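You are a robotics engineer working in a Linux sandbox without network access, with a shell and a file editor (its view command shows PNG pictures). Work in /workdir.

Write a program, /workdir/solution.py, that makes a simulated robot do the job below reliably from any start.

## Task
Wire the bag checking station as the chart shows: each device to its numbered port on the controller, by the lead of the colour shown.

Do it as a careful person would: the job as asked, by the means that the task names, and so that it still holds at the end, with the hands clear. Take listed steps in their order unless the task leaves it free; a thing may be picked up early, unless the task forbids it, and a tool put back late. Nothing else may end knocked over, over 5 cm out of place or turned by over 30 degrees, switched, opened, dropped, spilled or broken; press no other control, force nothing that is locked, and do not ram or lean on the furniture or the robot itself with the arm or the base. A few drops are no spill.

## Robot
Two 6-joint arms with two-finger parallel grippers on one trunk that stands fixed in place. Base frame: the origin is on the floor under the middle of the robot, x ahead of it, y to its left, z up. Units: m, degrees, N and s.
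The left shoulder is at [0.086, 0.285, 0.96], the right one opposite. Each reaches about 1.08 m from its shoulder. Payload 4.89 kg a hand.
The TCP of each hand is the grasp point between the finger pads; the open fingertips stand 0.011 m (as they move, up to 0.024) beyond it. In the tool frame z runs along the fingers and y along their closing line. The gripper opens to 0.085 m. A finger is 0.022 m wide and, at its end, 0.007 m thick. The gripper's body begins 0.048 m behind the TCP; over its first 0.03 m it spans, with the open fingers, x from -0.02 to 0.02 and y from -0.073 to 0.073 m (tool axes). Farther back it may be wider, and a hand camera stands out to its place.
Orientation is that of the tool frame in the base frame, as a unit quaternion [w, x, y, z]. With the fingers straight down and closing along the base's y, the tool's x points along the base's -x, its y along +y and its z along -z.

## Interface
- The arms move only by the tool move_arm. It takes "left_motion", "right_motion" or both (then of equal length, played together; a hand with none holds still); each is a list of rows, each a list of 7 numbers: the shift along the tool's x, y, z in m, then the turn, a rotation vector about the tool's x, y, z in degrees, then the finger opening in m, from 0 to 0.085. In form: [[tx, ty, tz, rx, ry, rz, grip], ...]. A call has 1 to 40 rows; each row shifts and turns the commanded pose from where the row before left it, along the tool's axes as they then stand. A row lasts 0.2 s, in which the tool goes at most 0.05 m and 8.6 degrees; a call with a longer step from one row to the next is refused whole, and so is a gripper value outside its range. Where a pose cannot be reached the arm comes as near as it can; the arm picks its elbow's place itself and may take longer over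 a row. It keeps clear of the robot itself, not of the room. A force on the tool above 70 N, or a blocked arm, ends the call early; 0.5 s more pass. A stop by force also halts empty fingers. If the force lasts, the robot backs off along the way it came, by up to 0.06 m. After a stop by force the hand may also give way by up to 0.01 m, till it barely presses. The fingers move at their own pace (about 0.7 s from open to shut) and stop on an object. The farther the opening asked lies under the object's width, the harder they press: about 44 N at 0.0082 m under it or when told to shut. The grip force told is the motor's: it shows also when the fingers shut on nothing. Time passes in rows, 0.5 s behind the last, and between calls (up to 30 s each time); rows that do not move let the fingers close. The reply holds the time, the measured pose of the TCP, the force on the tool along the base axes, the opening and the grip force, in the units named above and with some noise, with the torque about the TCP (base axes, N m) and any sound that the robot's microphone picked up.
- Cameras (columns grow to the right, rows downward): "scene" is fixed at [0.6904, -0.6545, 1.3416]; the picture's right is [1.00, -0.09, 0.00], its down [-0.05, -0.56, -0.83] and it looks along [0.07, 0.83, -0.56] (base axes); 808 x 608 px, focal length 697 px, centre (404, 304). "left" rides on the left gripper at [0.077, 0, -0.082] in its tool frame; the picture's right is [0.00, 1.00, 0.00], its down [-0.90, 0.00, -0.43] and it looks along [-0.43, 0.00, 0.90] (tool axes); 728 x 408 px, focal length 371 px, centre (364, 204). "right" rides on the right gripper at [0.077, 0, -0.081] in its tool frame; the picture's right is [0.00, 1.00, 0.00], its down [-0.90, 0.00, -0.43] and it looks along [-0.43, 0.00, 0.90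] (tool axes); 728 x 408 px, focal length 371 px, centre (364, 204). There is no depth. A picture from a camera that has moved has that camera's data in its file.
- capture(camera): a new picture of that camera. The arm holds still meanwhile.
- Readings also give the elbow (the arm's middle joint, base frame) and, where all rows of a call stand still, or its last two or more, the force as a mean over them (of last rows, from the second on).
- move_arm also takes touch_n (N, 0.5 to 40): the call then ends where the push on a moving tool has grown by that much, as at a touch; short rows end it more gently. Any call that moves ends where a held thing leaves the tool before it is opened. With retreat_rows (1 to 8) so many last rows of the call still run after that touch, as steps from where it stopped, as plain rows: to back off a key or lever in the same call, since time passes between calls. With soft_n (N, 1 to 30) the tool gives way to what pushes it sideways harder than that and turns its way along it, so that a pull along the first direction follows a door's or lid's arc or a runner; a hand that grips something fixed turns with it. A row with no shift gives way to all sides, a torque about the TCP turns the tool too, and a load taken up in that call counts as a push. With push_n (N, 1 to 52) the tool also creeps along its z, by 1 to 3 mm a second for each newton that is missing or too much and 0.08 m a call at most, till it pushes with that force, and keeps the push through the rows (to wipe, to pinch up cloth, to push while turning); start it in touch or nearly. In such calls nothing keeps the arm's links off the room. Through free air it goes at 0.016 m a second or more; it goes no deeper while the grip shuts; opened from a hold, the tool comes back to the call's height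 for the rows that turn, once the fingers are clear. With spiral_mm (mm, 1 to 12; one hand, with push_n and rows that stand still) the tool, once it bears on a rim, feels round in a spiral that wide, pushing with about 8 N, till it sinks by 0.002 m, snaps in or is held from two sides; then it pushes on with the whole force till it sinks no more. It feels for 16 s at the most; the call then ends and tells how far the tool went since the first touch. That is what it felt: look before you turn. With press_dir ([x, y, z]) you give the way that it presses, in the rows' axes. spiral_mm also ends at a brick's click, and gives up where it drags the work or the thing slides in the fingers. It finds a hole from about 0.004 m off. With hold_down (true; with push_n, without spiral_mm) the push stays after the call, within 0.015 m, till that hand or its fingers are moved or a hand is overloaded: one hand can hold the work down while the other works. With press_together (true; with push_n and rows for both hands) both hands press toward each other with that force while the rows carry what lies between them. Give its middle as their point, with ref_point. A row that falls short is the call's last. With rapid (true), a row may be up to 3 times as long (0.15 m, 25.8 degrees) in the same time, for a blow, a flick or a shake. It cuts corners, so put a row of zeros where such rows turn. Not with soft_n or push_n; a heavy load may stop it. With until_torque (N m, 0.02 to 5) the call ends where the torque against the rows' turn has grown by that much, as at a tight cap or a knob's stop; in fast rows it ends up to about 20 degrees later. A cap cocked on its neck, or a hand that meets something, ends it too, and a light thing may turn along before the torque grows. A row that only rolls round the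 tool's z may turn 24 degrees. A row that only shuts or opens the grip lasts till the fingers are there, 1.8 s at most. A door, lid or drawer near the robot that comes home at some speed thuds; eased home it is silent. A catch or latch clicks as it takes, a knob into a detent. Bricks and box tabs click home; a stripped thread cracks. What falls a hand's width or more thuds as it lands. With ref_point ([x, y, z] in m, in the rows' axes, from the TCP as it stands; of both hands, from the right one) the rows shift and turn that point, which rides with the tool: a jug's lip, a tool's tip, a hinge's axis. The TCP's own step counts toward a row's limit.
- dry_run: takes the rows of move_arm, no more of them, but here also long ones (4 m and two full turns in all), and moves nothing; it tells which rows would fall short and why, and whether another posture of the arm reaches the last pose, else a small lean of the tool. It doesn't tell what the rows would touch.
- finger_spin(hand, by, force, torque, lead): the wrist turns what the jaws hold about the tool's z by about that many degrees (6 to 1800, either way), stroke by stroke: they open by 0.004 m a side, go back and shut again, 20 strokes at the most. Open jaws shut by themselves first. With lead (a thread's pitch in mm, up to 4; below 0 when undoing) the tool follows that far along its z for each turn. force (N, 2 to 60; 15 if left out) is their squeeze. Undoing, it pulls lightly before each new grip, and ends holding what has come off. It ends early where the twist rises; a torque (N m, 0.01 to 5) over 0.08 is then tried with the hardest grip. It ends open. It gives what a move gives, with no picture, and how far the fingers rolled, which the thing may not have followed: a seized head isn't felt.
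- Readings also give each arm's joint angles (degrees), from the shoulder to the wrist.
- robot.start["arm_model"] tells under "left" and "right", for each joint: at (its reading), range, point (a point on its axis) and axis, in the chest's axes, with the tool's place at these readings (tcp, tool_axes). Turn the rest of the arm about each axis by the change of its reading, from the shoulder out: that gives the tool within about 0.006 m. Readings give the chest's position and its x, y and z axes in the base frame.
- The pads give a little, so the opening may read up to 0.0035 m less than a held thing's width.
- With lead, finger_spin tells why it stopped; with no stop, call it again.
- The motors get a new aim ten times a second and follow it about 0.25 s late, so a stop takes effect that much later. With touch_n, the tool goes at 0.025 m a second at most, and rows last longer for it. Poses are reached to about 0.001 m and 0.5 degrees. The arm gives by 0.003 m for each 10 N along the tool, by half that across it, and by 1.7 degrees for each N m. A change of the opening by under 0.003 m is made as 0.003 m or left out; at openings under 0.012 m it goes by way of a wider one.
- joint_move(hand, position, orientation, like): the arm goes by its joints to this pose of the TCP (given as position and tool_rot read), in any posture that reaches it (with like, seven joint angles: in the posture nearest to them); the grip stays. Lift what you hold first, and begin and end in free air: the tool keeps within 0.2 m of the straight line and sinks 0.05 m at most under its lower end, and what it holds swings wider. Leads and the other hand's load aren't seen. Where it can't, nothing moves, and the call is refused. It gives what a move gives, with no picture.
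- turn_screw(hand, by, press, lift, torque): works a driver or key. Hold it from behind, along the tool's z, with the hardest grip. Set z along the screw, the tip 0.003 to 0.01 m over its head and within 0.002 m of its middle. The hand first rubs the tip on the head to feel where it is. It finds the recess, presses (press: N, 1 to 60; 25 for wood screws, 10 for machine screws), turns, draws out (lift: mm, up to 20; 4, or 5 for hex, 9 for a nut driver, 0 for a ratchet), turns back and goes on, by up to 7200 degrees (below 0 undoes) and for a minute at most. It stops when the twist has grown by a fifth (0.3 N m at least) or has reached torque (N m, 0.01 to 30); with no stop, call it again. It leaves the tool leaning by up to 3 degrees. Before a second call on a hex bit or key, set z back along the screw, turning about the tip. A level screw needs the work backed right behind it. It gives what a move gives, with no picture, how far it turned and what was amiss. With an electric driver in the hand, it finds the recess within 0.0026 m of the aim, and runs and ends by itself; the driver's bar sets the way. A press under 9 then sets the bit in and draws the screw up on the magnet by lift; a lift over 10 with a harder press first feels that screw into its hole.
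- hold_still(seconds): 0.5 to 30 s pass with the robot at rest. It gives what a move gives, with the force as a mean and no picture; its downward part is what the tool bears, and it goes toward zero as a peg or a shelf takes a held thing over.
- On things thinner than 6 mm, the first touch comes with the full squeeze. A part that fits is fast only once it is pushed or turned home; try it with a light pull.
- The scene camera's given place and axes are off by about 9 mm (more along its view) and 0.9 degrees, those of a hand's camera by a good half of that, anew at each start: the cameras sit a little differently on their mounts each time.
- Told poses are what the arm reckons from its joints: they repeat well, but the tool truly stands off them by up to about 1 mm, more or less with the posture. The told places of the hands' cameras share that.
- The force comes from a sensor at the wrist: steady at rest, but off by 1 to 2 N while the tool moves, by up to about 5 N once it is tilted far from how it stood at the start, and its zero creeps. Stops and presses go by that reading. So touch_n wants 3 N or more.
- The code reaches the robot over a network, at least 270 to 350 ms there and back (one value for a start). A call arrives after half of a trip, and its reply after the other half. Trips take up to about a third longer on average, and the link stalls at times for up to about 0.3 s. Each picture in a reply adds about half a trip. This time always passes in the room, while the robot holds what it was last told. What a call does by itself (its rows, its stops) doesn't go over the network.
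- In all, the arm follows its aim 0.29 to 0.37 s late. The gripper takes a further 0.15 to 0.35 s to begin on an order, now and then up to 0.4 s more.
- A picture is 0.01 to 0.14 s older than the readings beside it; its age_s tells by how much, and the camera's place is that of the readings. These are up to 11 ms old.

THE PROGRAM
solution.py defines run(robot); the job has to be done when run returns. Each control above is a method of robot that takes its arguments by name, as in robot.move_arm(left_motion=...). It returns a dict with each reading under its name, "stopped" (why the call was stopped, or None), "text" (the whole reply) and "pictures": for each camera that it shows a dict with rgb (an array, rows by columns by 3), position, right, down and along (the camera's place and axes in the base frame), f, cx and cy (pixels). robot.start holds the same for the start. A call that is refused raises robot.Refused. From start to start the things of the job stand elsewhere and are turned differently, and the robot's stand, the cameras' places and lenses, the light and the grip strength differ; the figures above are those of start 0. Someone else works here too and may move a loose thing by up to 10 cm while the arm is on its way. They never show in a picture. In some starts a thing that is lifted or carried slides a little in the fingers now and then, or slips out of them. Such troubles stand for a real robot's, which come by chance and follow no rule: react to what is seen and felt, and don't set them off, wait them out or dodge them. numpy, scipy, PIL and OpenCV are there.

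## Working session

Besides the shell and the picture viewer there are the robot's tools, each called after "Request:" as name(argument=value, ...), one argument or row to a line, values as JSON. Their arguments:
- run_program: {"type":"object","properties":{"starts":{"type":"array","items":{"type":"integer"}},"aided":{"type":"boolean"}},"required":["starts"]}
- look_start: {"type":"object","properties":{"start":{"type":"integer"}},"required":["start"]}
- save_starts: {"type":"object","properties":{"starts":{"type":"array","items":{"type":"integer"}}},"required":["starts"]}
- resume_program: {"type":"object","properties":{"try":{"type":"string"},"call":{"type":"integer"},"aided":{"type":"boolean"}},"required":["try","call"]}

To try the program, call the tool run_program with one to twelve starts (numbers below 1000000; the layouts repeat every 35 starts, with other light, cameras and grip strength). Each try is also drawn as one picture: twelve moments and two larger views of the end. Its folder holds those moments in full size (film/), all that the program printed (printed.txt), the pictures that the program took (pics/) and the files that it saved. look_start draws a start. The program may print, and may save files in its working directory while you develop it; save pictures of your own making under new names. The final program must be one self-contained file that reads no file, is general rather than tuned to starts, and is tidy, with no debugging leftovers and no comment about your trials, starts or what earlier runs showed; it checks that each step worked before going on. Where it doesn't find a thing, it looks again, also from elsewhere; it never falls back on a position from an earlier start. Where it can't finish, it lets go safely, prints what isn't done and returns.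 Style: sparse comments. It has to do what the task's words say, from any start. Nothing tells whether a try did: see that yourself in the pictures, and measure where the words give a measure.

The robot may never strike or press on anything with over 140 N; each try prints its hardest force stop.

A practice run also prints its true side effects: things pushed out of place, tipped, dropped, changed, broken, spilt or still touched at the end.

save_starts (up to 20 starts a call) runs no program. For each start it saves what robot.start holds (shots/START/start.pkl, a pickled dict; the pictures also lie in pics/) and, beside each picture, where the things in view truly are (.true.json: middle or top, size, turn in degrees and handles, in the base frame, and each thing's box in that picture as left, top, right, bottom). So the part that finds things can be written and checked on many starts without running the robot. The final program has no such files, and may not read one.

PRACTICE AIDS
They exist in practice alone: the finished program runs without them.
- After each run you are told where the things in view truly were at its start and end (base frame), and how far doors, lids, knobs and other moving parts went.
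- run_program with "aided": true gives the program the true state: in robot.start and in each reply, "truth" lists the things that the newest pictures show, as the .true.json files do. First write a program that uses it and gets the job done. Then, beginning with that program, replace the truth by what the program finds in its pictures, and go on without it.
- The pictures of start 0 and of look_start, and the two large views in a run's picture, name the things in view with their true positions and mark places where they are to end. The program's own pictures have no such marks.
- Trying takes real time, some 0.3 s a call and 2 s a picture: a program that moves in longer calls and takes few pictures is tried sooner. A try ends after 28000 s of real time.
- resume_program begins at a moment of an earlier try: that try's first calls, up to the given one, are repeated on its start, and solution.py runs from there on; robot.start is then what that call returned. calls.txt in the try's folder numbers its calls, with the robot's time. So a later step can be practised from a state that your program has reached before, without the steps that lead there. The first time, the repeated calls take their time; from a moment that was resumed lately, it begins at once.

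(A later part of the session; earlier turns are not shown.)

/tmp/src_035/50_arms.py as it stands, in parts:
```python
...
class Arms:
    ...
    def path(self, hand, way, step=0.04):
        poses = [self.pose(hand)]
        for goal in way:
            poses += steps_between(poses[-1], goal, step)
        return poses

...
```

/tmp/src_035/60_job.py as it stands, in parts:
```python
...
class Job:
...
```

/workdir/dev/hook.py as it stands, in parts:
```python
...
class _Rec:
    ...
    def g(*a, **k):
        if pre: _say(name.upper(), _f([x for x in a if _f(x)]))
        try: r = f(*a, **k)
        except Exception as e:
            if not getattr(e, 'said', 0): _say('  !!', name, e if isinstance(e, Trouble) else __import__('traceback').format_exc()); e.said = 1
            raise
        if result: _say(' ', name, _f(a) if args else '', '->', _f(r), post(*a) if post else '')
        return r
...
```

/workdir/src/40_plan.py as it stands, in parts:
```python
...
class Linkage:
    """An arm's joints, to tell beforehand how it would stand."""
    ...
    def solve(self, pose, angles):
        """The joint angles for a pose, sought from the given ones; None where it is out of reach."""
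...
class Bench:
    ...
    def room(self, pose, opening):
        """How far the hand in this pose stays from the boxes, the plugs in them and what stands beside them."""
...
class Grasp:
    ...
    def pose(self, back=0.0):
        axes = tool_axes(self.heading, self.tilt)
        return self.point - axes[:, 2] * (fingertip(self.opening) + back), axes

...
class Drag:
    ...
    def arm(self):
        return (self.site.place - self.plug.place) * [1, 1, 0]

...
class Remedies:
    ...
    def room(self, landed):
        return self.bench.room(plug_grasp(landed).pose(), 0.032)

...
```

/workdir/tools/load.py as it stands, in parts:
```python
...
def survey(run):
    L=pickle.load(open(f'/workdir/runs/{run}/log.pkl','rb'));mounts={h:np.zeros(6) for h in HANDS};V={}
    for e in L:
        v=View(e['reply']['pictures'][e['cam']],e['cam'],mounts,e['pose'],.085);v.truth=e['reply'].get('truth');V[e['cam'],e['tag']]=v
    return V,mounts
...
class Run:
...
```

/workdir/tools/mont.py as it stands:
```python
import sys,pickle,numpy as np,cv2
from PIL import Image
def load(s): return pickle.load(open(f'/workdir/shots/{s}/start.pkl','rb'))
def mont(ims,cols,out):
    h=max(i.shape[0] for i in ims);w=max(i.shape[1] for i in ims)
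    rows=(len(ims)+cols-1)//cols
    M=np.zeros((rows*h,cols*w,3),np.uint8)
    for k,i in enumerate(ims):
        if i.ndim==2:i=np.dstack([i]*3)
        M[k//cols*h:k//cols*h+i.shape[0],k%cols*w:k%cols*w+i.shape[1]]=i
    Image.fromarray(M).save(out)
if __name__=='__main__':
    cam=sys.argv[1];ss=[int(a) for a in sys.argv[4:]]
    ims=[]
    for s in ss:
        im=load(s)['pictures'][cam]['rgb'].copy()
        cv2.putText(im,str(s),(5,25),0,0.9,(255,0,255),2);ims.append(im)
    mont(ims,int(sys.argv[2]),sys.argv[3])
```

View /workdir/view/a.png

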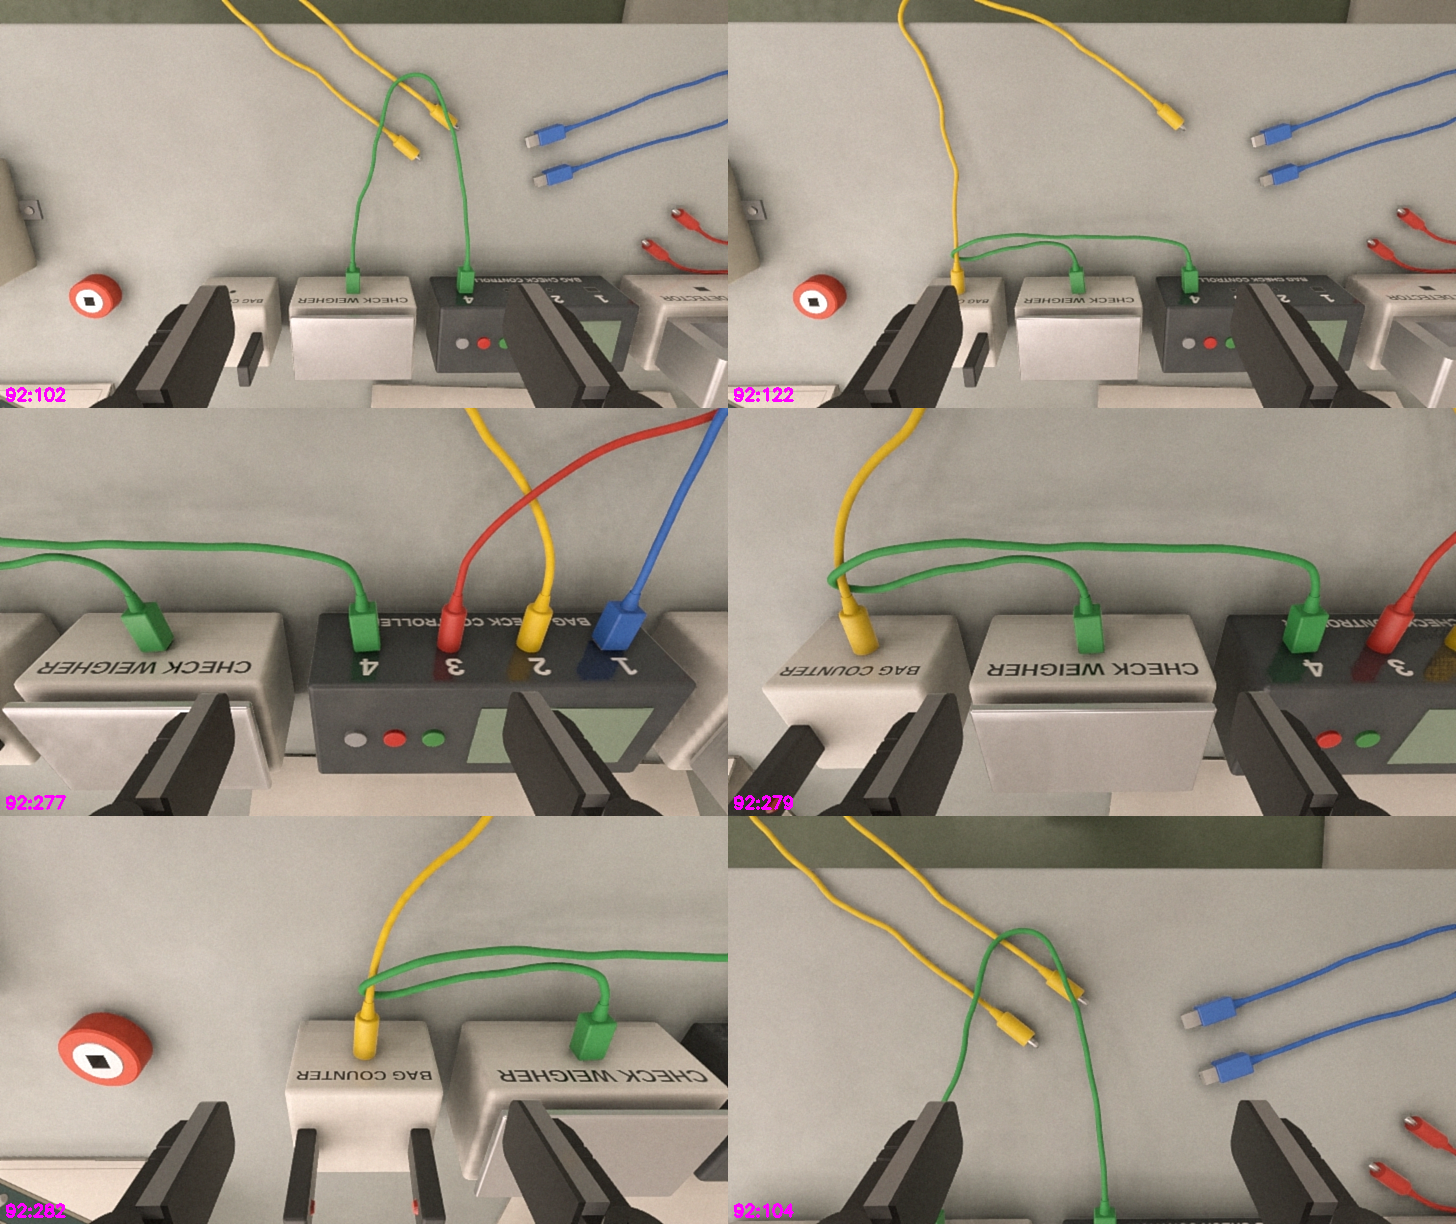

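Request:
run_program(
  starts=[195,196,198,201,203,205,209,210,212,214,224,225],
)

```text
start 195: the program ran to its end; ended at 700 s after 318 calls; force stops 0; side effects: none; picture: runs/038_start195/film.png
truly, at the start (base frame, m): blue lead middle [0.761, 0.28, 0.743]; blue plug middle [0.709, 0.153, 0.747], turned 168.0 degrees; blue plug middle [0.756, 0.143, 0.747], turned 168.0 degrees; yellow lead middle [0.734, -0.109, 0.743]; yellow plug middle [0.649, 0.035, 0.747], turned 25.0 degrees; yellow plug middle [0.695, 0.048, 0.747], turned 14.0 degrees; red lead middle [0.837, 0.357, 0.744]; red plug middle [0.816, 0.198, 0.747], turned 176.0 degrees; red plug middle [0.864, 0.194, 0.747], turned 176.0 degrees; green lead middle [0.826, -0.112, 0.743]; green plug middle [0.772, 0.011, 0.747], turned 16.0 degrees; green plug middle [0.805, 0.023, 0.747], turned 13.0 degrees
truly, at the end (base frame, m): blue lead middle [0.742, 0.258, 0.758]; blue plug middle [0.872, 0.185, 0.778], turned -90.0 degrees; blue plug middle [0.872, 0.315, 0.778], turned -90.0 degrees; yellow lead middle [0.74, -0.05, 0.755]; yellow plug middle [0.871, 0.135, 0.778], turned -89.0 degrees; yellow plug middle [0.87, -0.235, 0.778], turned -90.0 degrees; red lead middle [0.736, 0.265, 0.759]; red plug middle [0.87, 0.085, 0.778], turned -91.0 degrees; red plug middle [0.871, 0.455, 0.778], turned -89.0 degrees; green lead middle [0.751, -0.032, 0.758]; green plug middle [0.872, -0.095, 0.778], turned -90.0 degrees; green plug middle [0.872, 0.035, 0.778], turned -90.0 degrees
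blue lead: a move was stopped: stopped in row 3 (left hand): the held thing left the tool; the commanded pose is now the measured one

start 196: the program ran to its end; ended at 621 s after 289 calls; force stops 0; side effects: none; picture: runs/038_start196/film.png
truly, at the start (base frame, m): blue lead middle [0.666, 0.301, 0.743]; blue plug middle [0.658, 0.164, 0.747], turned -174.0 degrees; blue plug middle [0.705, 0.17, 0.747], turned -174.0 degrees; yellow lead middle [0.717, -0.085, 0.743]; yellow plug middle [0.66, 0.071, 0.747], turned 12.0 degrees; yellow plug middle [0.707, 0.08, 0.747], turned 12.0 degrees; red lead middle [0.743, 0.341, 0.743]; red plug middle [0.794, 0.184, 0.747], turned -153.0 degrees; red plug middle [0.837, 0.206, 0.747], turned -153.0 degrees; green lead middle [0.839, -0.021, 0.743]; green plug middle [0.779, 0.099, 0.747], turned 22.0 degrees; green plug middle [0.823, 0.117, 0.747], turned 22.0 degrees
truly, at the end (base frame, m): blue lead middle [0.741, 0.252, 0.759]; blue plug middle [0.873, 0.185, 0.778], turned -90.0 degrees; blue plug middle [0.872, 0.315, 0.778], turned -90.0 degrees; yellow lead middle [0.739, -0.051, 0.757]; yellow plug middle [0.87, 0.135, 0.779], turned -89.0 degrees; yellow plug middle [0.87, -0.235, 0.779], turned -90.0 degrees; red lead middle [0.768, 0.27, 0.76]; red plug middle [0.871, 0.455, 0.778], turned -89.0 degrees; red plug middle [0.871, 0.085, 0.778], turned -91.0 degrees; green lead middle [0.742, -0.024, 0.758]; green plug middle [0.872, 0.035, 0.778], turned -90.0 degrees; green plug middle [0.872, -0.095, 0.778], turned -90.0 degrees; cracked wheel middle [0.771, -0.64, 0.824], turned -90.0 degrees

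start 198: the program ran to its end; ended at 852 s after 426 calls; force stops 0; side effects: none; picture: runs/038_start198/film.png
truly, at the start (base frame, m): blue lead middle [0.602, 0.375, 0.741]; blue plug middle [0.65, 0.247, 0.747], turned -150.0 degrees; blue plug middle [0.691, 0.271, 0.747], turned -150.0 degrees; yellow lead middle [0.706, -0.046, 0.743]; yellow plug middle [0.675, 0.117, 0.747], turned 3.0 degrees; yellow plug middle [0.725, 0.118, 0.747], turned 0.0 degrees; red lead middle [0.783, 0.439, 0.743]; red plug middle [0.804, 0.276, 0.747], turned -164.0 degrees; red plug middle [0.851, 0.289, 0.747], turned -164.0 degrees; green lead middle [0.787, -0.113, 0.743]; green plug middle [0.764, 0.022, 0.747], turned -2.0 degrees; green plug middle [0.814, 0.021, 0.747], turned -7.0 degrees
truly, at the end (base frame, m): blue lead middle [0.742, 0.31, 0.758]; blue plug middle [0.872, 0.235, 0.778], turned -90.0 degrees; blue plug middle [0.872, 0.365, 0.778], turned -90.0 degrees; yellow lead middle [0.738, 0.0, 0.757]; yellow plug middle [0.87, 0.185, 0.778], turned -89.0 degrees; yellow plug middle [0.869, -0.185, 0.778], turned -91.0 degrees; red lead middle [0.74, 0.319, 0.759]; red plug middle [0.87, 0.135, 0.778], turned -90.0 degrees; red plug middle [0.871, 0.505, 0.778], turned -90.0 degrees; green lead middle [0.742, 0.024, 0.758]; green plug middle [0.872, 0.085, 0.778], turned -89.0 degrees; green plug middle [0.872, -0.045, 0.778], turned -90.0 degrees; cracked wheel middle [0.771, -0.59, 0.824], turned -90.0 degrees
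red lead: the fingers did not get the plug
green lead: no way to take a plug was found
green lead: no way to take a plug was found
green lead: no way to take a plug was found

start 201: the program ran to its end; ended at 64 s after 42 calls; force stops 0; side effects: none; picture: runs/038_start201/film.png
truly, at the start (base frame, m): blue lead middle [0.665, 0.343, 0.743]; blue plug middle [0.665, 0.206, 0.747], turned -170.0 degrees; blue plug middle [0.713, 0.214, 0.747], turned -170.0 degrees; yellow lead middle [0.712, -0.125, 0.743]; yellow plug middle [0.662, 0.032, 0.747], turned 9.0 degrees; yellow plug middle [0.709, 0.04, 0.747], turned 9.0 degrees; red lead middle [0.774, 0.39, 0.743]; red plug middle [0.764, 0.225, 0.747], turned -175.0 degrees; red plug middle [0.812, 0.229, 0.747], turned -175.0 degrees; green lead middle [0.818, -0.014, 0.743]; green plug middle [0.764, 0.112, 0.747], turned 13.0 degrees; green plug middle [0.811, 0.123, 0.747], turned 13.0 degrees
truly, at the end (base frame, m): blue lead middle [0.665, 0.343, 0.743]; blue plug middle [0.665, 0.206, 0.747], turned -170.0 degrees; blue plug middle [0.713, 0.214, 0.747], turned -170.0 degrees; yellow lead middle [0.712, -0.125, 0.743]; yellow plug middle [0.662, 0.032, 0.747], turned 9.0 degrees; yellow plug middle [0.709, 0.04, 0.747], turned 9.0 degrees; red lead middle [0.774, 0.39, 0.743]; red plug middle [0.764, 0.225, 0.747], turned -175.0 degrees; red plug middle [0.812, 0.229, 0.747], turned -175.0 degrees; green lead middle [0.818, -0.014, 0.743]; green plug middle [0.764, 0.112, 0.747], turned 13.0 degrees; green plug middle [0.811, 0.123, 0.747], turned 13.0 degrees; cracked wheel middle [0.771, -0.64, 0.824], turned -90.0 degrees
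Stopped: the arm has no room for its way
Not done: the blue lead is not home in the controller's port 1
Not done: the blue lead is not home in its device
Not done: the yellow lead is not home in the controller's port 2
Not done: the yellow lead is not home in its device
Not done: the red lead is not home in the controller's port 3
Not done: the red lead is not home in its device
Not done: the green lead is not home in the controller's port 4
Not done: the green lead is not home in its device

start 203: the program ran to its end; ended at 632 s after 289 calls; force stops 0; side effects: none; picture: runs/038_start203/film.png
truly, at the start (base frame, m): blue lead middle [0.761, 0.31, 0.743]; blue plug middle [0.74, 0.175, 0.747], turned -179.0 degrees; blue plug middle [0.788, 0.176, 0.747], turned -179.0 degrees; yellow lead middle [0.792, -0.196, 0.743]; yellow plug middle [0.743, -0.038, 0.747], turned 9.0 degrees; yellow plug middle [0.79, -0.03, 0.747], turned 9.0 degrees; red lead middle [0.857, 0.408, 0.743]; red plug middle [0.817, 0.26, 0.747], turned 155.0 degrees; red plug middle [0.86, 0.24, 0.747], turned 155.0 degrees; green lead middle [0.786, -0.079, 0.745]; green plug middle [0.776, 0.06, 0.747], turned -14.0 degrees; green plug middle [0.823, 0.049, 0.747], turned -14.0 degrees
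truly, at the end (base frame, m): blue lead middle [0.743, 0.26, 0.756]; blue plug middle [0.872, 0.185, 0.778], turned -90.0 degrees; blue plug middle [0.871, 0.315, 0.778], turned -90.0 degrees; yellow lead middle [0.751, -0.053, 0.754]; yellow plug middle [0.87, 0.135, 0.779], turned -89.0 degrees; yellow plug middle [0.87, -0.235, 0.779], turned -91.0 degrees; red lead middle [0.739, 0.266, 0.759]; red plug middle [0.87, 0.085, 0.778], turned -91.0 degrees; red plug middle [0.871, 0.455, 0.778], turned -90.0 degrees; green lead middle [0.752, -0.065, 0.758]; green plug middle [0.873, 0.035, 0.778], turned -90.0 degrees; green plug middle [0.872, -0.095, 0.778], turned -90.0 degrees

start 205: the program ran to its end; ended at 699 s after 328 calls; force stops 0; side effects: none; picture: runs/038_start205/film.png
truly, at the start (base frame, m): blue lead middle [0.697, 0.268, 0.743]; blue plug middle [0.661, 0.136, 0.747], turned 174.0 degrees; blue plug middle [0.709, 0.131, 0.747], turned 174.0 degrees; yellow lead middle [0.68, -0.13, 0.743]; yellow plug middle [0.667, 0.035, 0.747], turned -4.0 degrees; yellow plug middle [0.715, 0.031, 0.747], turned -4.0 degrees; red lead middle [0.836, 0.374, 0.743]; red plug middle [0.83, 0.229, 0.747], turned 156.0 degrees; red plug middle [0.874, 0.209, 0.747], turned 157.0 degrees; green lead middle [0.845, -0.188, 0.743]; green plug middle [0.796, -0.063, 0.747], turned 17.0 degrees; green plug middle [0.842, -0.049, 0.747], turned 17.0 degrees; new wheel middle [0.905, -0.415, 0.752], turned -90.0 degrees
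truly, at the end (base frame, m): blue lead middle [0.749, 0.248, 0.757]; blue plug middle [0.872, 0.185, 0.778], turned -90.0 degrees; blue plug middle [0.871, 0.314, 0.778], turned -87.0 degrees; yellow lead middle [0.745, -0.051, 0.755]; yellow plug middle [0.871, 0.135, 0.778], turned -90.0 degrees; yellow plug middle [0.87, -0.235, 0.779], turned -91.0 degrees; red lead middle [0.77, 0.281, 0.756]; red plug middle [0.871, 0.085, 0.778], turned -91.0 degrees; red plug middle [0.871, 0.455, 0.778], turned -90.0 degrees; green lead middle [0.776, -0.089, 0.761]; green plug middle [0.872, 0.035, 0.777], turned -88.0 degrees; green plug middle [0.872, -0.095, 0.778], turned -90.0 degrees; cracked wheel middle [0.771, -0.64, 0.824], turned -90.0 degrees
yellow lead: the fingers came down on something
yellow lead: the fingers did not get the plug

start 209: the program ran to its end; ended at 65 s after 42 calls; force stops 0; side effects: none; picture: runs/038_start209/film.png
truly, at the start (base frame, m): blue lead middle [0.649, 0.259, 0.743]; blue plug middle [0.661, 0.123, 0.747], turned -165.0 degrees; blue plug middle [0.707, 0.135, 0.747], turned -165.0 degrees; yellow lead middle [0.712, -0.111, 0.743]; yellow plug middle [0.638, 0.037, 0.747], turned 18.0 degrees; yellow plug middle [0.684, 0.052, 0.747], turned 18.0 degrees; red lead middle [0.82, 0.392, 0.743]; red plug middle [0.788, 0.23, 0.747], turned 177.0 degrees; red plug middle [0.836, 0.228, 0.747], turned 177.0 degrees; green lead middle [0.827, -0.095, 0.743]; green plug middle [0.774, 0.031, 0.747], turned 12.0 degrees; green plug middle [0.821, 0.042, 0.747], turned 12.0 degrees
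truly, at the end (base frame, m): blue lead middle [0.649, 0.259, 0.743]; blue plug middle [0.661, 0.123, 0.747], turned -165.0 degrees; blue plug middle [0.707, 0.135, 0.747], turned -165.0 degrees; yellow lead middle [0.712, -0.111, 0.743]; yellow plug middle [0.638, 0.037, 0.747], turned 18.0 degrees; yellow plug middle [0.684, 0.052, 0.747], turned 18.0 degrees; red lead middle [0.82, 0.392, 0.743]; red plug middle [0.788, 0.23, 0.747], turned 177.0 degrees; red plug middle [0.836, 0.228, 0.747], turned 177.0 degrees; green lead middle [0.827, -0.095, 0.743]; green plug middle [0.774, 0.031, 0.747], turned 12.0 degrees; green plug middle [0.821, 0.042, 0.747], turned 12.0 degrees; cracked wheel middle [0.771, -0.64, 0.824], turned -90.0 degrees
Stopped: the arm has no room for its way
Not done: the blue lead is not home in the controller's port 1
Not done: the blue lead is not home in its device
Not done: the yellow lead is not home in the controller's port 2
Not done: the yellow lead is not home in its device
Not done: the red lead is not home in the controller's port 3
Not done: the red lead is not home in its device
Not done: the green lead is not home in the controller's port 4
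Not done: the green lead is not home in its device

start 210: the program ran to its end; ended at 642 s after 305 calls; force stops 0; side effects: none; picture: runs/038_start210/film.png
truly, at the start (base frame, m): blue lead middle [0.76, 0.264, 0.743]; blue plug middle [0.68, 0.153, 0.747], turned 154.0 degrees; blue plug middle [0.723, 0.132, 0.747], turned 154.0 degrees; yellow lead middle [0.667, -0.148, 0.743]; yellow plug middle [0.681, 0.017, 0.747], turned -11.0 degrees; yellow plug middle [0.696, 0.01, 0.747], turned -3.0 degrees; red lead middle [0.846, 0.398, 0.743]; red plug middle [0.8, 0.25, 0.747], turned 155.0 degrees; red plug middle [0.843, 0.23, 0.747], turned 155.0 degrees; green lead middle [0.743, -0.09, 0.744]; green plug middle [0.823, 0.031, 0.747], turned -38.0 degrees; green plug middle [0.842, -0.011, 0.747], turned -34.0 degrees
truly, at the end (base frame, m): blue lead middle [0.741, 0.252, 0.761]; blue plug middle [0.872, 0.185, 0.778], turned -90.0 degrees; blue plug middle [0.873, 0.315, 0.778], turned -90.0 degrees; yellow lead middle [0.74, -0.052, 0.755]; yellow plug middle [0.869, 0.135, 0.778], turned -89.0 degrees; yellow plug middle [0.87, -0.235, 0.778], turned -90.0 degrees; red lead middle [0.776, 0.293, 0.763]; red plug middle [0.87, 0.086, 0.778], turned -92.0 degrees; red plug middle [0.871, 0.455, 0.778], turned -90.0 degrees; green lead middle [0.741, -0.022, 0.759]; green plug middle [0.872, 0.035, 0.778], turned -90.0 degrees; green plug middle [0.871, -0.095, 0.778], turned -90.0 degrees

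start 212: the program ran to its end; ended at 60 s after 40 calls; force stops 0; side effects: none; picture: runs/038_start212/film.png
truly, at the start (base frame, m): blue lead middle [0.605, 0.404, 0.741]; blue plug middle [0.658, 0.278, 0.747], turned -147.0 degrees; blue plug middle [0.698, 0.304, 0.747], turned -147.0 degrees; yellow lead middle [0.772, -0.052, 0.744]; yellow plug middle [0.672, 0.079, 0.747], turned 21.0 degrees; yellow plug middle [0.715, 0.102, 0.747], turned 25.0 degrees; red lead middle [0.824, 0.344, 0.743]; red plug middle [0.795, 0.182, 0.747], turned 178.0 degrees; red plug middle [0.843, 0.18, 0.747], turned 178.0 degrees; green lead middle [0.749, -0.097, 0.744]; green plug middle [0.782, 0.031, 0.747], turned -25.0 degrees; green plug middle [0.84, 0.012, 0.747], turned -36.0 degrees
truly, at the end (base frame, m): blue lead middle [0.605, 0.404, 0.741]; blue plug middle [0.658, 0.278, 0.747], turned -147.0 degrees; blue plug middle [0.698, 0.304, 0.747], turned -147.0 degrees; yellow lead middle [0.772, -0.052, 0.744]; yellow plug middle [0.672, 0.079, 0.747], turned 21.0 degrees; yellow plug middle [0.715, 0.102, 0.747], turned 25.0 degrees; red lead middle [0.824, 0.344, 0.743]; red plug middle [0.795, 0.182, 0.747], turned 178.0 degrees; red plug middle [0.843, 0.18, 0.747], turned 178.0 degrees; green lead middle [0.749, -0.097, 0.744]; green plug middle [0.782, 0.031, 0.747], turned -25.0 degrees; green plug middle [0.84, 0.012, 0.747], turned -36.0 degrees; cracked wheel middle [0.771, -0.59, 0.824], turned -90.0 degrees
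Stopped: the arm has no room for its way
Not done: the blue lead is not home in the controller's port 1
Not done: the blue lead is not home in its device
Not done: the yellow lead is not home in the controller's port 2
Not done: the yellow lead is not home in its device
Not done: the red lead is not home in the controller's port 3
Not done: the red lead is not home in its device
Not done: the green lead is not home in the controller's port 4
Not done: the green lead is not home in its device

start 214: the program ran to its end; ended at 621 s after 292 calls; force stops 0; side effects: none; picture: runs/038_start214/film.png
truly, at the start (base frame, m): blue lead middle [0.703, 0.305, 0.743]; blue plug middle [0.668, 0.173, 0.747], turned 175.0 degrees; blue plug middle [0.715, 0.169, 0.747], turned 175.0 degrees; yellow lead middle [0.591, -0.116, 0.717]; yellow plug middle [0.634, 0.038, 0.747], turned 154.0 degrees; yellow plug middle [0.677, 0.013, 0.747], turned -33.0 degrees; red lead middle [0.823, 0.284, 0.743]; red plug middle [0.777, 0.126, 0.747], turned 172.0 degrees; red plug middle [0.824, 0.119, 0.747], turned 172.0 degrees; green lead middle [0.813, -0.136, 0.743]; green plug middle [0.778, -0.003, 0.747], turned 5.0 degrees; green plug middle [0.826, 0.001, 0.747], turned 5.0 degrees
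truly, at the end (base frame, m): blue lead middle [0.741, 0.251, 0.76]; blue plug middle [0.872, 0.185, 0.779], turned -90.0 degrees; blue plug middle [0.871, 0.315, 0.778], turned -90.0 degrees; yellow lead middle [0.739, -0.047, 0.762]; yellow plug middle [0.87, 0.135, 0.778], turned 50.0 degrees; yellow plug middle [0.871, -0.235, 0.778], turned -90.0 degrees; red lead middle [0.785, 0.299, 0.761]; red plug middle [0.871, 0.085, 0.778], turned -91.0 degrees; red plug middle [0.871, 0.455, 0.778], turned -89.0 degrees; green lead middle [0.742, -0.044, 0.761]; green plug middle [0.872, 0.035, 0.778], turned -90.0 degrees; green plug middle [0.871, -0.095, 0.778], turned -90.0 degrees

start 224: the program ran to its end; ended at 1024 s after 491 calls; force stops 0; side effects: none; picture: runs/038_start224/film.png
truly, at the start (base frame, m): blue lead middle [0.74, 0.445, 0.743]; blue plug middle [0.661, 0.334, 0.747], turned 155.0 degrees; blue plug middle [0.704, 0.313, 0.747], turned 155.0 degrees; yellow lead middle [0.772, -0.046, 0.743]; yellow plug middle [0.68, 0.094, 0.747], turned 28.0 degrees; yellow plug middle [0.712, 0.102, 0.747], turned 25.0 degrees; red lead middle [0.83, 0.463, 0.743]; red plug middle [0.763, 0.312, 0.747], turned 164.0 degrees; red plug middle [0.81, 0.299, 0.747], turned 164.0 degrees; green lead middle [0.826, -0.031, 0.744]; green plug middle [0.818, 0.105, 0.747], turned -2.0 degrees; green plug middle [0.861, 0.102, 0.747], turned -7.0 degrees
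truly, at the end (base frame, m): blue lead middle [0.742, 0.36, 0.758]; blue plug middle [0.872, 0.285, 0.778], turned -91.0 degrees; yellow lead middle [0.749, 0.054, 0.759]; yellow plug middle [0.87, 0.234, 0.778], turned -88.0 degrees; yellow plug middle [0.87, -0.135, 0.779], turned -90.0 degrees; red lead middle [0.739, 0.369, 0.758]; red plug middle [0.87, 0.185, 0.778], turned -90.0 degrees; green lead middle [0.742, 0.059, 0.759]; green plug middle [0.872, 0.135, 0.778], turned -90.0 degrees; green plug middle [0.872, 0.005, 0.778], turned -90.0 degrees; cracked wheel middle [0.771, -0.54, 0.824], turned -90.0 degrees
yellow lead: the plug did not stay in its port
yellow lead: a move was stopped: stopped in row 4 (right hand): the force on the tool changed by as much as was asked; the commanded pose now lies on the row's line, as far along as the tool got
yellow lead: the arm has no room for its way

start 225: the program ran to its end; ended at 649 s after 291 calls; force stops 0; side effects: none; picture: runs/038_start225/film.png
truly, at the start (base frame, m): blue lead middle [0.708, 0.307, 0.745]; blue plug middle [0.664, 0.188, 0.747], turned 179.0 degrees; blue plug middle [0.711, 0.161, 0.747], turned 176.0 degrees; yellow lead middle [0.753, -0.165, 0.743]; yellow plug middle [0.677, -0.018, 0.747], turned 18.0 degrees; yellow plug middle [0.72, -0.003, 0.747], turned 19.0 degrees; red lead middle [0.726, 0.376, 0.743]; red plug middle [0.792, 0.221, 0.747], turned -150.0 degrees; red plug middle [0.807, 0.24, 0.747], turned -159.0 degrees; green lead middle [0.768, -0.014, 0.744]; green plug middle [0.811, 0.122, 0.747], turned -27.0 degrees; green plug middle [0.85, 0.087, 0.747], turned -24.0 degrees
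truly, at the end (base frame, m): blue lead middle [0.759, 0.272, 0.757]; blue plug middle [0.872, 0.186, 0.778], turned -92.0 degrees; blue plug middle [0.872, 0.315, 0.778], turned -90.0 degrees; yellow lead middle [0.74, -0.046, 0.756]; yellow plug middle [0.871, 0.135, 0.778], turned -90.0 degrees; yellow plug middle [0.87, -0.235, 0.779], turned -90.0 degrees; red lead middle [0.775, 0.283, 0.76]; red plug middle [0.87, 0.086, 0.778], turned -92.0 degrees; green lead middle [0.743, -0.045, 0.758]; green plug middle [0.872, 0.035, 0.778], turned -90.0 degrees; green plug middle [0.871, -0.095, 0.778], turned -90.0 degrees; cracked wheel middle [0.771, -0.64, 0.824], turned -90.0 degrees
```

```bash
cd /workdir; for s in 201 209 212; do echo == $s; cat runs/038_start$s/trace.txt; tail -12 runs/038_start$s/calls.txt | cut -c1-200; done; cat tools/load.py
```

```text
== 201
 32   feel  -> True [0.7645 0.1744 0.7645] F[0.4, -0.2, 1.3]
 33   touch_table  -> None 0.7399522193640171
 40   !! touch_table the arm has no room for its way
 42 END t 63.7 cpu 2.6
31 41.4 s move_arm
32 44.2 s move_arm
33 46.3 s move_arm
34 49.1 s move_arm
35 52.8 s move_arm
36 53.2 s capture
37 55.4 s move_arm
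38 55.8 s capture
39 58.0 s move_arm
40 58.3 s capture
41 59.8 s move_arm
42 63.7 s move_arm
== 209
 32   feel  -> True [0.7358 0.2134 0.7639] F[0.8, -1.1, 1.3]
 33   touch_table  -> None 0.7393610976776193
 40   !! touch_table the arm has no room for its way
 42 END t 65.2 cpu 2.6
31 42.8 s move_arm
32 45.7 s move_arm
33 47.8 s move_arm
34 50.5 s move_arm
35 54.1 s move_arm
36 54.5 s capture
37 56.7 s move_arm
38 57.1 s capture
39 59.5 s move_arm
40 59.9 s capture
41 61.4 s move_arm
42 65.2 s move_arm
== 212
 32   feel  -> True [0.7351 0.2429 0.7642] F[0.0, 0.0, 1.2]
 33   touch_table  -> None 0.7396543735346197
 38   !! touch_table the arm has no room for its way
 40 END t 59.5 cpu 2.5
29 37.3 s move_arm
30 37.6 s capture
31 40.2 s move_arm
32 42.9 s move_arm
33 44.8 s move_arm
34 48.1 s move_arm
35 52.1 s move_arm
36 52.5 s capture
37 54.6 s move_arm
38 54.9 s capture
39 56.2 s move_arm
40 59.5 s move_arm
import glob,pickle,sys,time
sys.path.insert(0,'/workdir/tools')
from mont import mont
import os
for f in sorted(glob.glob('/workdir/src/*.py')): exec(compile(open(f).read(),f,'exec'))
def survey(run):
    L=pickle.load(open(f'/workdir/runs/{run}/log.pkl','rb'));mounts={h:np.zeros(6) for h in HANDS};V={}
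    for e in L:
        v=View(e['reply']['pictures'][e['cam']],e['cam'],mounts,e['pose'],.085);v.truth=e['reply'].get('truth');V[e['cam'],e['tag']]=v
    return V,mounts
np.set_printoptions(suppress=True,linewidth=160,precision=4)
def calibrated(s):
    V,M=survey(f'008_start{s}');m,fr=pickle.load(open('/workdir/view/cal.pkl','rb'))[s];M.update(m)
    return V,{h:Front(*fr[h]) for h in fr}

from PIL import Image
SH={'red':'round','yellow':'round','green':'square','blue':'square'}
class Run:
    def __init__(s,run):
        s.dir=f'/workdir/runs/{run}';s.log=pickle.load(open(s.dir+'/log.pkl','rb'));s.i=0;s.start=s.log[0][2];s.Refused=RuntimeError
        s.files={int(os.path.basename(f).split('_')[0]):f for f in glob.glob(s.dir+'/pics/*.png') if not os.path.basename(f).startswith('000')}
        caps=[i for i,e in enumerate(s.log) if e[0]=='capture'];s.files=dict(zip(caps,[s.files[k] for k in sorted(s.files)]))
    def reply(s,i):
        name,kw,r=s.log[i];r=dict(r)
        if name=='capture': r['pictures']={kw['camera']:dict(r['pictures'][kw['camera']],rgb=np.array(Image.open(s.files[i]).convert('RGB')))}
        return r
    def __getattr__(s,name):
        if name not in ('move_arm','capture','dry_run','hold_still','joint_move'): raise AttributeError(name)
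        def call(**kw):
            s.i+=1;assert s.log[s.i][0]==name,(s.i,name,s.log[s.i][0]);return s.reply(s.i)
        return call
    def setup(s):
        f=s.dir+'/state.pkl'
        if not os.path.exists(f):
            j=Job(s);j.survey()
            pickle.dump((j.arms.mounts,{h:(b.front.point,b.front.heading,b.table) for h,b in j.benches.items()},[(p.place,p.shape,p.on_controller) for p in j.ports]),open(f,'wb'))
        s.mounts,B,P=pickle.load(open(f,'rb'));s.ports=[Port(*p) for p in P];s.benches={h:Bench(Front(*b[:2]),b[2],s.ports,*([Linkage(s.start,h)] if 'Linkage' in globals() else [])) for h,b in B.items()};return s
    def view(s,i):
        h=s.log[i][1]['camera'];r=next(e[2] for e in s.log[i::-1] if h+'_position' in e[2] and e[0]!='dry_run')
        v=View(s.reply(i)['pictures'][h],h,s.mounts,(np.array(r[h+'_position']),Rotation.from_quat(np.roll(r[h+'_tool_rot'],-1)).as_matrix()),r[h+'_gripper_width']);v.truth=s.log[i][2].get('truth');v.n=i;return v
    def before(s,i,n=2): return [s.view(k) for k in [k for k in s.files if k<=i][-n:]]
def top(v,z=.742):
    return np.ascontiguousarray(v.flatten(v.rgb,np.array([.92,.65,z]),np.array([0,-.001,0]),np.array([-.001,0,0]),(1050,360)))
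def px(p): p=np.asarray(p);return np.stack([(.65-p[...,1])*1e3,(.92-p[...,0])*1e3],-1).round().astype(np.int32)
def dplug(im,p,c): cv2.polylines(im,[cv2.convexHull(px(p.points(p.model.body)))],True,c,1);cv2.line(im,tuple(px(p.place)),tuple(px(p.tip())),c,1)
def dgrasp(im,g,c):
    R=g.pose()[1]
    for s in (-1,1): cv2.polylines(im,[cv2.convexHull(px(g.point+box_corners((-.011,.011),(s*g.opening/2,s*(g.opening/2+.007)),(0,))@R.T))],True,c,1)
def crop(im,h): return im[:,:680] if h=='left' else im[:,370:]
def label(im,t): im=np.ascontiguousarray(im);cv2.putText(im,t,(5,im.shape[0]-8),0,.55,(255,0,255),2);return im
```

```bash
cd /workdir; cat > tools/t_fail.py <<'E'
exec(open('/workdir/tools/load.py').read())
import traceback
for run in sys.argv[1:]:
    R=Run(run);j=Job(R);g=Job.guarded
    def spy(s,hand,way,**o):
        try: return g(s,hand,way,**o)
        except Trouble:
            b=s.benches[hand];P=s.arms.path(hand,way,.015)[1:];print(run,hand,'from',s.arms.pose(hand)[0],'to',[w[0] for w in way],s.arms.openings[hand],'front',b.front.point,b.front.heading,b.table)
            print(' room',np.round([b.room(p,s.arms.openings[hand]) for p in P],3));a=b.arm.home
            for p in P:
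                n=b.arm.solve(p,a)
                if n is None: print(' unreachable',p[0],np.degrees(a));break
                a=n
            raise
    Job.guarded=spy
    try: j.survey()
    except Exception as e: print(''.join(traceback.format_exc().splitlines(True)[3:9]))
    Job.guarded=g
E
python tools/t_fail.py 038_start201 038_start209 038_start212
```

```text
038_start201 right from [0.7345 0.0259 0.9394] to [array([0.7651, 0.1659, 0.9086]), array([0.7651, 0.1659, 0.7782])] 0.016 front [0.8851 0.0903 0.7859] -0.012328618659652825 0.7386173893785399
 room [0.119 0.118 0.117 0.116 0.115 0.114 0.113 0.112 0.111 0.11  0.101 0.093 0.086 0.079 0.072 0.067 0.066 0.066 0.063]
 unreachable [0.7498 0.0959 0.924 ] [25.5663 69.469   9.691  68.3043 84.6509 25.0662]
         ~~~~~~~~^^
  File "/workdir/src/60_job.py", line 78, in survey
    self.touch_table(hand)
    ~~~~~~~~~~~~~~~~^^^^^^
  File "/workdir/src/60_job.py", line 114, in touch_table
    self.travel(hand, Grasp(spot + 0.015 * UP, 0, 0, 0.016).pose())

038_start209 right from [0.7336 0.0268 0.9382] to [array([0.734 , 0.2068, 0.9078]), array([0.734 , 0.2068, 0.7774])] 0.016 front [0.884  0.1176 0.7925] 0.0025766118372322422 0.7378356251907319
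 room [0.12  0.121 0.122 0.123 0.124 0.125 0.126 0.128 0.129 0.13  0.131 0.132 0.134 0.126 0.12  0.112 0.105 0.1   0.097 0.096 0.096 0.092]
 unreachable [0.7338 0.1099 0.9242] [26.7703 68.9426 10.8352 68.6275 84.5458 26.3119]
         ~~~~~~~~^^
  File "/workdir/src/60_job.py", line 78, in survey
    self.touch_table(hand)
    ~~~~~~~~~~~~~~~~^^^^^^
  File "/workdir/src/60_job.py", line 114, in touch_table
    self.travel(hand, Grasp(spot + 0.015 * UP, 0, 0, 0.016).pose())

038_start212 right from [ 0.7247 -0.0335  1.068 ] to [array([0.7245, 0.0565, 0.9385])] 0.085 front [0.8847 0.1321 0.7859] -0.1514690486258855 0.7384554304976185
 room [0.219 0.212 0.206 0.2   0.191 0.18  0.168 0.157 0.146 0.136 0.126]
 unreachable [0.7245 0.0565 0.9385] [23.4348 65.2192 14.4029 62.2357 82.5547 22.4604]
         ~~~~~~~~^^
  File "/workdir/src/60_job.py", line 78, in survey
    self.touch_table(hand)
    ~~~~~~~~~~~~~~~~^^^^^^
  File "/workdir/src/60_job.py", line 105, in touch_table
    bench, views = self.benches[hand], self.overview(hand)
```

```bash
cd /workdir; python - <<'E'
exec(open('/workdir/tools/load.py').read())
R=Run('038_start212');L=Linkage(R.start,'right');print(np.degrees(L.range),np.degrees(L.home))
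E
sed -n '/STEP/,$p' runs/038_start224/trace.txt | grep -v "feel\|come_down\|look_again\|sight_port" | cut -c1-170 | head -150
```

```text
[[-170.  170.]
 [ -95.  112.]
 [   2.  164.]
 [ -66.  273.]
 [-170.  170.]
 [-175.  175.]] [17.32  8.01 85.36 93.39 90.03 17.3 ]
 43 STEP yellow
 49   find_plugs  -> y(0.7125,0.1048,0.7473 h116 p5 r-0 f0.92) y(0.6810,0.0966,0.7473 h118 p-2 r0 f0.92) 
 49   plan_grasp  -> G(0.713,0.103 h116 t20 w0.030 c0) 
 49   plan_grasp  -> None 
 49 CONNECT right y(0.7125,0.1048,0.7473 h116 p5 r-0 f0.92) P(-0.1331,0.7784)
 51   plan_grasp  -> G(0.713,0.102 h115 t20 w0.030 c0) 
 55   grip right 0.0000 -> None (0.014, 23.5)
 57   fit_held  -> y(0.8513,-0.1313,0.7756 h-0 p0 r-0 f0.87) 
 60   play 36 [ 0.8522 -0.1345  0.8019] [-0.8, 0.0, -0.3] None 
 61   play 36 [ 0.8533 -0.1344  0.8006] [-16.9, -2.1, 0.1] None 
 62   play 36 [ 0.8544 -0.1344  0.7997] [-21.4, -1.5, -0.7] None 
 63   play 36 [ 0.8561 -0.1343  0.7993] [-25.8, -2.5, -0.8] None 
 64   play 36 [ 0.8568 -0.1346  0.7976] [-27.3, -0.4, -3.7] None 
 65   play 36 [ 0.8588 -0.1344  0.8001] [-24.5, -1.1, 1.5] None 
 66   play 36 [ 0.8585 -0.1345  0.7987] [-26.8, -0.9, -1.1] None 
 67   play 36 [ 0.8596 -0.1333  0.7983] [-26.4, 1.8, -2.0] None 
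 68   play 36 [ 0.8611 -0.1358  0.7979] [-24.8, -2.8, -2.8] None 
 69   play 36 [ 0.8618 -0.1347  0.7977] [-24.7, 0.6, -3.0] None 
 70   play 36 [ 0.8632 -0.1347  0.7965] [-23.2, 2.7, -3.3] None 
 71   play 36 [ 0.8654 -0.1345  0.7978] [-19.7, 0.7, -1.9] None 
 72   play 36 [ 0.8666 -0.1347  0.7965] [-21.4, 0.8, -4.0] None 
 73   play 36 [ 0.8667 -0.134   0.7961] [-21.9, 2.9, -4.0] None 
 74   play 36 [ 0.8669 -0.1352  0.796 ] [-27.5, -3.6, -1.2] None 
 75   play 36 [ 0.8671 -0.1349  0.7961] [-29.1, 0.1, -1.5] None 
 76   fit_held  -> y(0.8771,-0.1321,0.7686 h2 p-1 r-0 f0.83) 
 76 PRESS_HOME right y(0.7125,0.1048,0.7473 h116 p5 r-0 f0.92) P(-0.1321,0.7786)
 77   grip right 0.0240 -> None (0.0237, 0.0)
 80   grip right 0.0000 -> None (0.0, 19.4)
 80   !! press_home the plug did not stay in its port
 81   grip right 0.0120 -> None (0.012, 0.1)
 82 STEP yellow
 88   find_plugs  -> y(0.6958,0.0653,0.7473 h118 p-1 r0 f0.91) y(0.8529,-0.1394,0.7473 h-65 p-1 r-0 f0.54) 
 88   plan_grasp  -> None 
 88   best  -> D(s0.060 G(0.816,-0.070 h-56 t0 w0.016 c0) swing60 draw0.12 -> y(0.7330,-0.1351,0.7473 h-4 p0 r0 f0.00)) 
 90   cord_offset  -> [-0.0004, -0.0003, -0.0] 
 93   grip right 0.0000 -> None (0.0031, 24.1)
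 95   grip right 0.0151 -> None (0.0151, 0.0)
 96 STEP yellow
102   find_plugs  -> y(0.6883,0.0671,0.7472 h80 p-3 r0 f0.93) y(0.7277,-0.1363,0.7473 h-26 p-5 r-0 f0.58) 
102   plan_grasp  -> None 
102   best  -> L(G(0.740,-0.142 h-26 t15 w0.023 c311) swing-17 draw0 -> y(0.7127,-0.1963,0.7473 h-43 p0 r0 f0.00)) 
107   grip right 0.0000 -> None (0.014, 23.7)
109   grip right 0.0260 -> None (0.026, 0.0)
110 STEP yellow
116   find_plugs  -> y(0.6883,0.0672,0.7473 h80 p-3 r0 f0.94) y(0.7144,-0.1806,0.7473 h-53 p-7 r0 f0.94) 
116   plan_grasp  -> G(0.713,-0.179 h-53 t20 w0.026 c0) 
116   plan_grasp  -> G(0.688,0.065 h80 t20 w0.030 c0) 
116 CONNECT left y(0.6883,0.0672,0.7473 h80 p-3 r0 f0.94) P(0.2339,0.7767)
119   plan_grasp  -> G(0.686,0.062 h80 t20 w0.030 c0) 
123   grip left 0.0000 -> None (0.014, 23.7)
125   fit_held  -> y(0.8432,0.2336,0.7765 h0 p-0 r-0 f0.84) 
128   play 36 [0.855  0.2343 0.7974] [-9.5, 0.3, 0.8] None 
129   play 36 [0.86   0.2345 0.7976] [-12.7, -0.3, 2.1] snap 
130   grip left 0.0260 -> None (0.0255, 0.0)
131 STEP yellow
138   find_plugs  -> y(0.6959,0.0808,0.7473 h-121 p-4 r-0 f0.61) 
138   plan_grasp  -> None 
138   best  -> D(s0.090 G(0.766,0.182 h50 t15 w0.016 c0) swing60 draw0.07 -> y(0.6657,0.1439,0.7473 h-63 p0 r0 f0.00)) 
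140   cord_offset  -> [-0.0004, 0.0003, 0.0] 
143   grip right 0.0000 -> None (0.0031, 23.8)
144   play 5.5 [0.7524 0.1794 0.7976] [2.2, 1.7, -0.8] None nd): the force on the tool changed by as much as was asked; the 
144   !! drag a move was stopped: stopped in row 4 (right hand): the force on the tool changed by as much as was asked; the commanded pose now lies on the row's line, as 
147   grip right 0.0151 -> None (0.0151, 0.0)
148 STEP yellow
154   find_plugs  -> y(0.6925,0.0786,0.7473 h-118 p-4 r-0 f0.59) 
154   plan_grasp  -> None 
154   best  -> L(G(0.699,0.091 h62 t30 w0.023 c104) swing15 draw0 -> y(0.6625,0.1086,0.7473 h-103 p0 r0 f0.00)) 
159   grip right 0.0000 -> None (0.0135, 23.9)
161   grip right 0.0255 -> None (0.0255, 0.0)
162 STEP yellow
168   find_plugs  -> y(0.6669,0.1084,0.7472 h-113 p-2 r0 f0.93) 
168   plan_grasp  -> None 
168   best  -> D(s0.070 G(0.689,0.201 h-78 t0 w0.016 c0) swing30 draw0.03 -> y(0.6584,0.1372,0.7472 h-78 p0 r0 f0.00)) 
170   cord_offset  -> [-0.0005, -0.0001, -0.0] 
173   grip right 0.0000 -> None (0.0031, 23.8)
175   grip right 0.0151 -> None (0.0151, 0.0)
176 STEP yellow
182   find_plugs  -> y(0.6620,0.1373,0.7473 h-90 p4 r0 f0.43) 
182   plan_grasp  -> None 
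182   best  -> L(G(0.662,0.123 h-90 t15 w0.023 c559) swing63 draw0 -> y(0.7670,0.1673,0.7473 h-27 p0 r0 f0.00)) 
187   grip right 0.0000 -> None (0.014, 23.5)
189   grip right 0.0260 -> None (0.0255, 0.0)
190 STEP red
197   find_plugs  -> r(0.7626,0.3110,0.7465 h-106 p2 r0 f0.93) r(0.8089,0.2981,0.7464 h-106 p1 r0 f0.91) 
197   plan_grasp  -> None 
197   best  -> L(G(0.807,0.292 h-106 t15 w0.023 c29) swing49 draw0 -> r(0.8239,0.2831,0.7464 h-57 p0 r0 f0.00)) 
202   grip left 0.0000 -> None (0.014, 23.7)
204   grip left 0.0260 -> None (0.0255, 0.1)
205 STEP red
211   find_plugs  -> r(0.8234,0.2825,0.7464 h-89 p2 r0 f0.91) r(0.7614,0.3092,0.7465 h-100 p1 r0 f0.91) 
211   plan_grasp  -> None 
211   best  -> D(s0.290 G(0.864,0.576 h-7 t30 w0.016 c0) swing30 draw0.05 -> r(0.8034,0.3284,0.7464 h-66 p0 r0 f0.00)) 
213   cord_offset  -> [0.0001, 0.0005, 0.0] 
216   grip left 0.0000 -> None (0.0031, 23.4)
218   grip left 0.0151 -> None (0.0151, 0.0)
219 STEP red
225   find_plugs  -> r(0.7494,0.3370,0.7465 h-68 p1 r-0 f0.94) r(0.8014,0.3360,0.7465 h-66 p2 r0 f0.92) 
225   plan_grasp  -> G(0.801,0.338 h-66 t20 w0.030 c0) 
225   plan_grasp  -> G(0.749,0.339 h-68 t20 w0.030 c0) 
225 CONNECT left r(0.8014,0.3360,0.7465 h-66 p2 r0 f0.92) P(0.5542,0.7769)
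227   plan_grasp  -> G(0.800,0.338 h-66 t20 w0.030 c0) 
231   grip left 0.0000 -> None (0.014, 23.5)
233   fit_held  -> r(0.8428,0.5536,0.7767 h1 p0 r-0 f0.85) 
236   play 36 [0.8557 0.5541 0.7985] [-9.5, -0.4, 1.1] None 
237   play 36 [0.8614 0.5541 0.7979] [-11.6, -0.3, 1.2] snap 
238   grip left 0.0260 -> None (0.0255, 0.1)
239 STEP red
245   find_plugs  -> r(0.7455,0.3543,0.7465 h-62 p-1 r-0 f0.89) 
245   plan_grasp  -> None 
245   best  -> L(G(0.745,0.354 h-62 t0 w0.023 c16) swing7 draw0 -> r(0.7755,0.3243,0.7465 h-54 p0 r0 f0.00)) 
250   grip left 0.0000 -> None (0.014, 23.8)
252   grip left 0.0260 -> None (0.0255, 0.1)
253 STEP red
259   find_plugs  -> r(0.7749,0.3237,0.7465 h-54 p-3 r-0 f0.92) 
259   plan_grasp  -> G(0.774,0.325 h-54 t20 w0.030 c0) 
259 CONNECT left r(0.7749,0.3237,0.7465 h-54 p-3 r-0 f0.92) P(0.1836,0.7767)
261   plan_grasp  -> G(0.774,0.325 h-54 t20 w0.030 c0) 
265   grip left 0.0000 -> None (0.014, 23.8)
267   fit_held  -> r(0.8433,0.1837,0.7751 h-0 p0 r-0 f0.86) 
270   play 36 [0.8553 0.1844 0.7984] [-5.9, 0.2, 0.5] None 
271   play 36 [0.8605 0.1843 0.7983] [-8.9, 1.0, 0.8] snap 
272   grip left 0.0260 -> None (0.0255, 0.0)
273 STEP blue
279   find_plugs  -> b(0.6608,0.3345,0.7465 h-115 p4 r0 f0.59) b(0.7036,0.3130,0.7465 h-115 p4 r4 f0.55) 
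279   plan_grasp  -> None 
279   best  -> L(G(0.710,0.326 h65 t15 w0.025 c85) swing34 draw0 -> b(0.7786,0.2980,0.7465 h-81 p0 r0 f0.00)) 
284   grip left 0.0000 -> None (0.0161, 23.5)
286   grip left 0.0281 -> None (0.0281, 0.0)
287 STEP blue
293   find_plugs  -> b(0.7778,0.2977,0.7464 h-86 p4 r4 f0.85) b(0.6611,0.3347,0.7465 h-114 p2 r1 f0.55) 
293   plan_grasp  -> G(0.778,0.300 h-86 t20 w0.032 c0) 
293   plan_grasp  -> None 
293 CONNECT left b(0.7778,0.2977,0.7464 h-86 p4 r4 f0.85) P(0.4141,0.7769)
295   plan_grasp  -> G(0.777,0.300 h-85 t20 w0.032 c0) 
299   grip left 0.0000 -> None (0.0161, 24.0)
301   fit_held  -> b(0.8420,0.4139,0.7759 h-1 p0 r0 f0.90) 
304   play 36 [0.8542 0.4147 0.7975] [-3.7, -0.8, 0.1] None 
305   play 36 [0.8604 0.4146 0.7977] [-8.3, 0.0, -0.1] snap 
306   grip left 0.0281 -> None (0.0281, 0.0)
307 STEP blue
313   find_plugs  -> b(0.6634,0.3372,0.7465 h-103 p3 r-0 f0.58) 
313   plan_grasp  -> None 
313   best  -> D(s0.020 G(0.673,0.381 h81 t0 w0.016 c0) swing-30 draw0.07 -> b(0.7107,0.3888,0.7465 h-133 p0 r0 f0.00)) 
315   cord_offset  -> [-0.0005, 0.0001, 0.0] 
318   grip left 0.0000 -> None (0.0036, 23.2)
320   grip left 0.0156 -> None (0.0156, 0.0)
321 STEP blue
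327   find_plugs  -> b(0.7169,0.3746,0.7465 h-102 p1 r1 f0.89) 
327   plan_grasp  -> G(0.717,0.377 h-102 t20 w0.032 c0) 
327 CONNECT left b(0.7169,0.3746,0.7465 h-102 p1 r1 f0.89) P(0.2840,0.7768)
```

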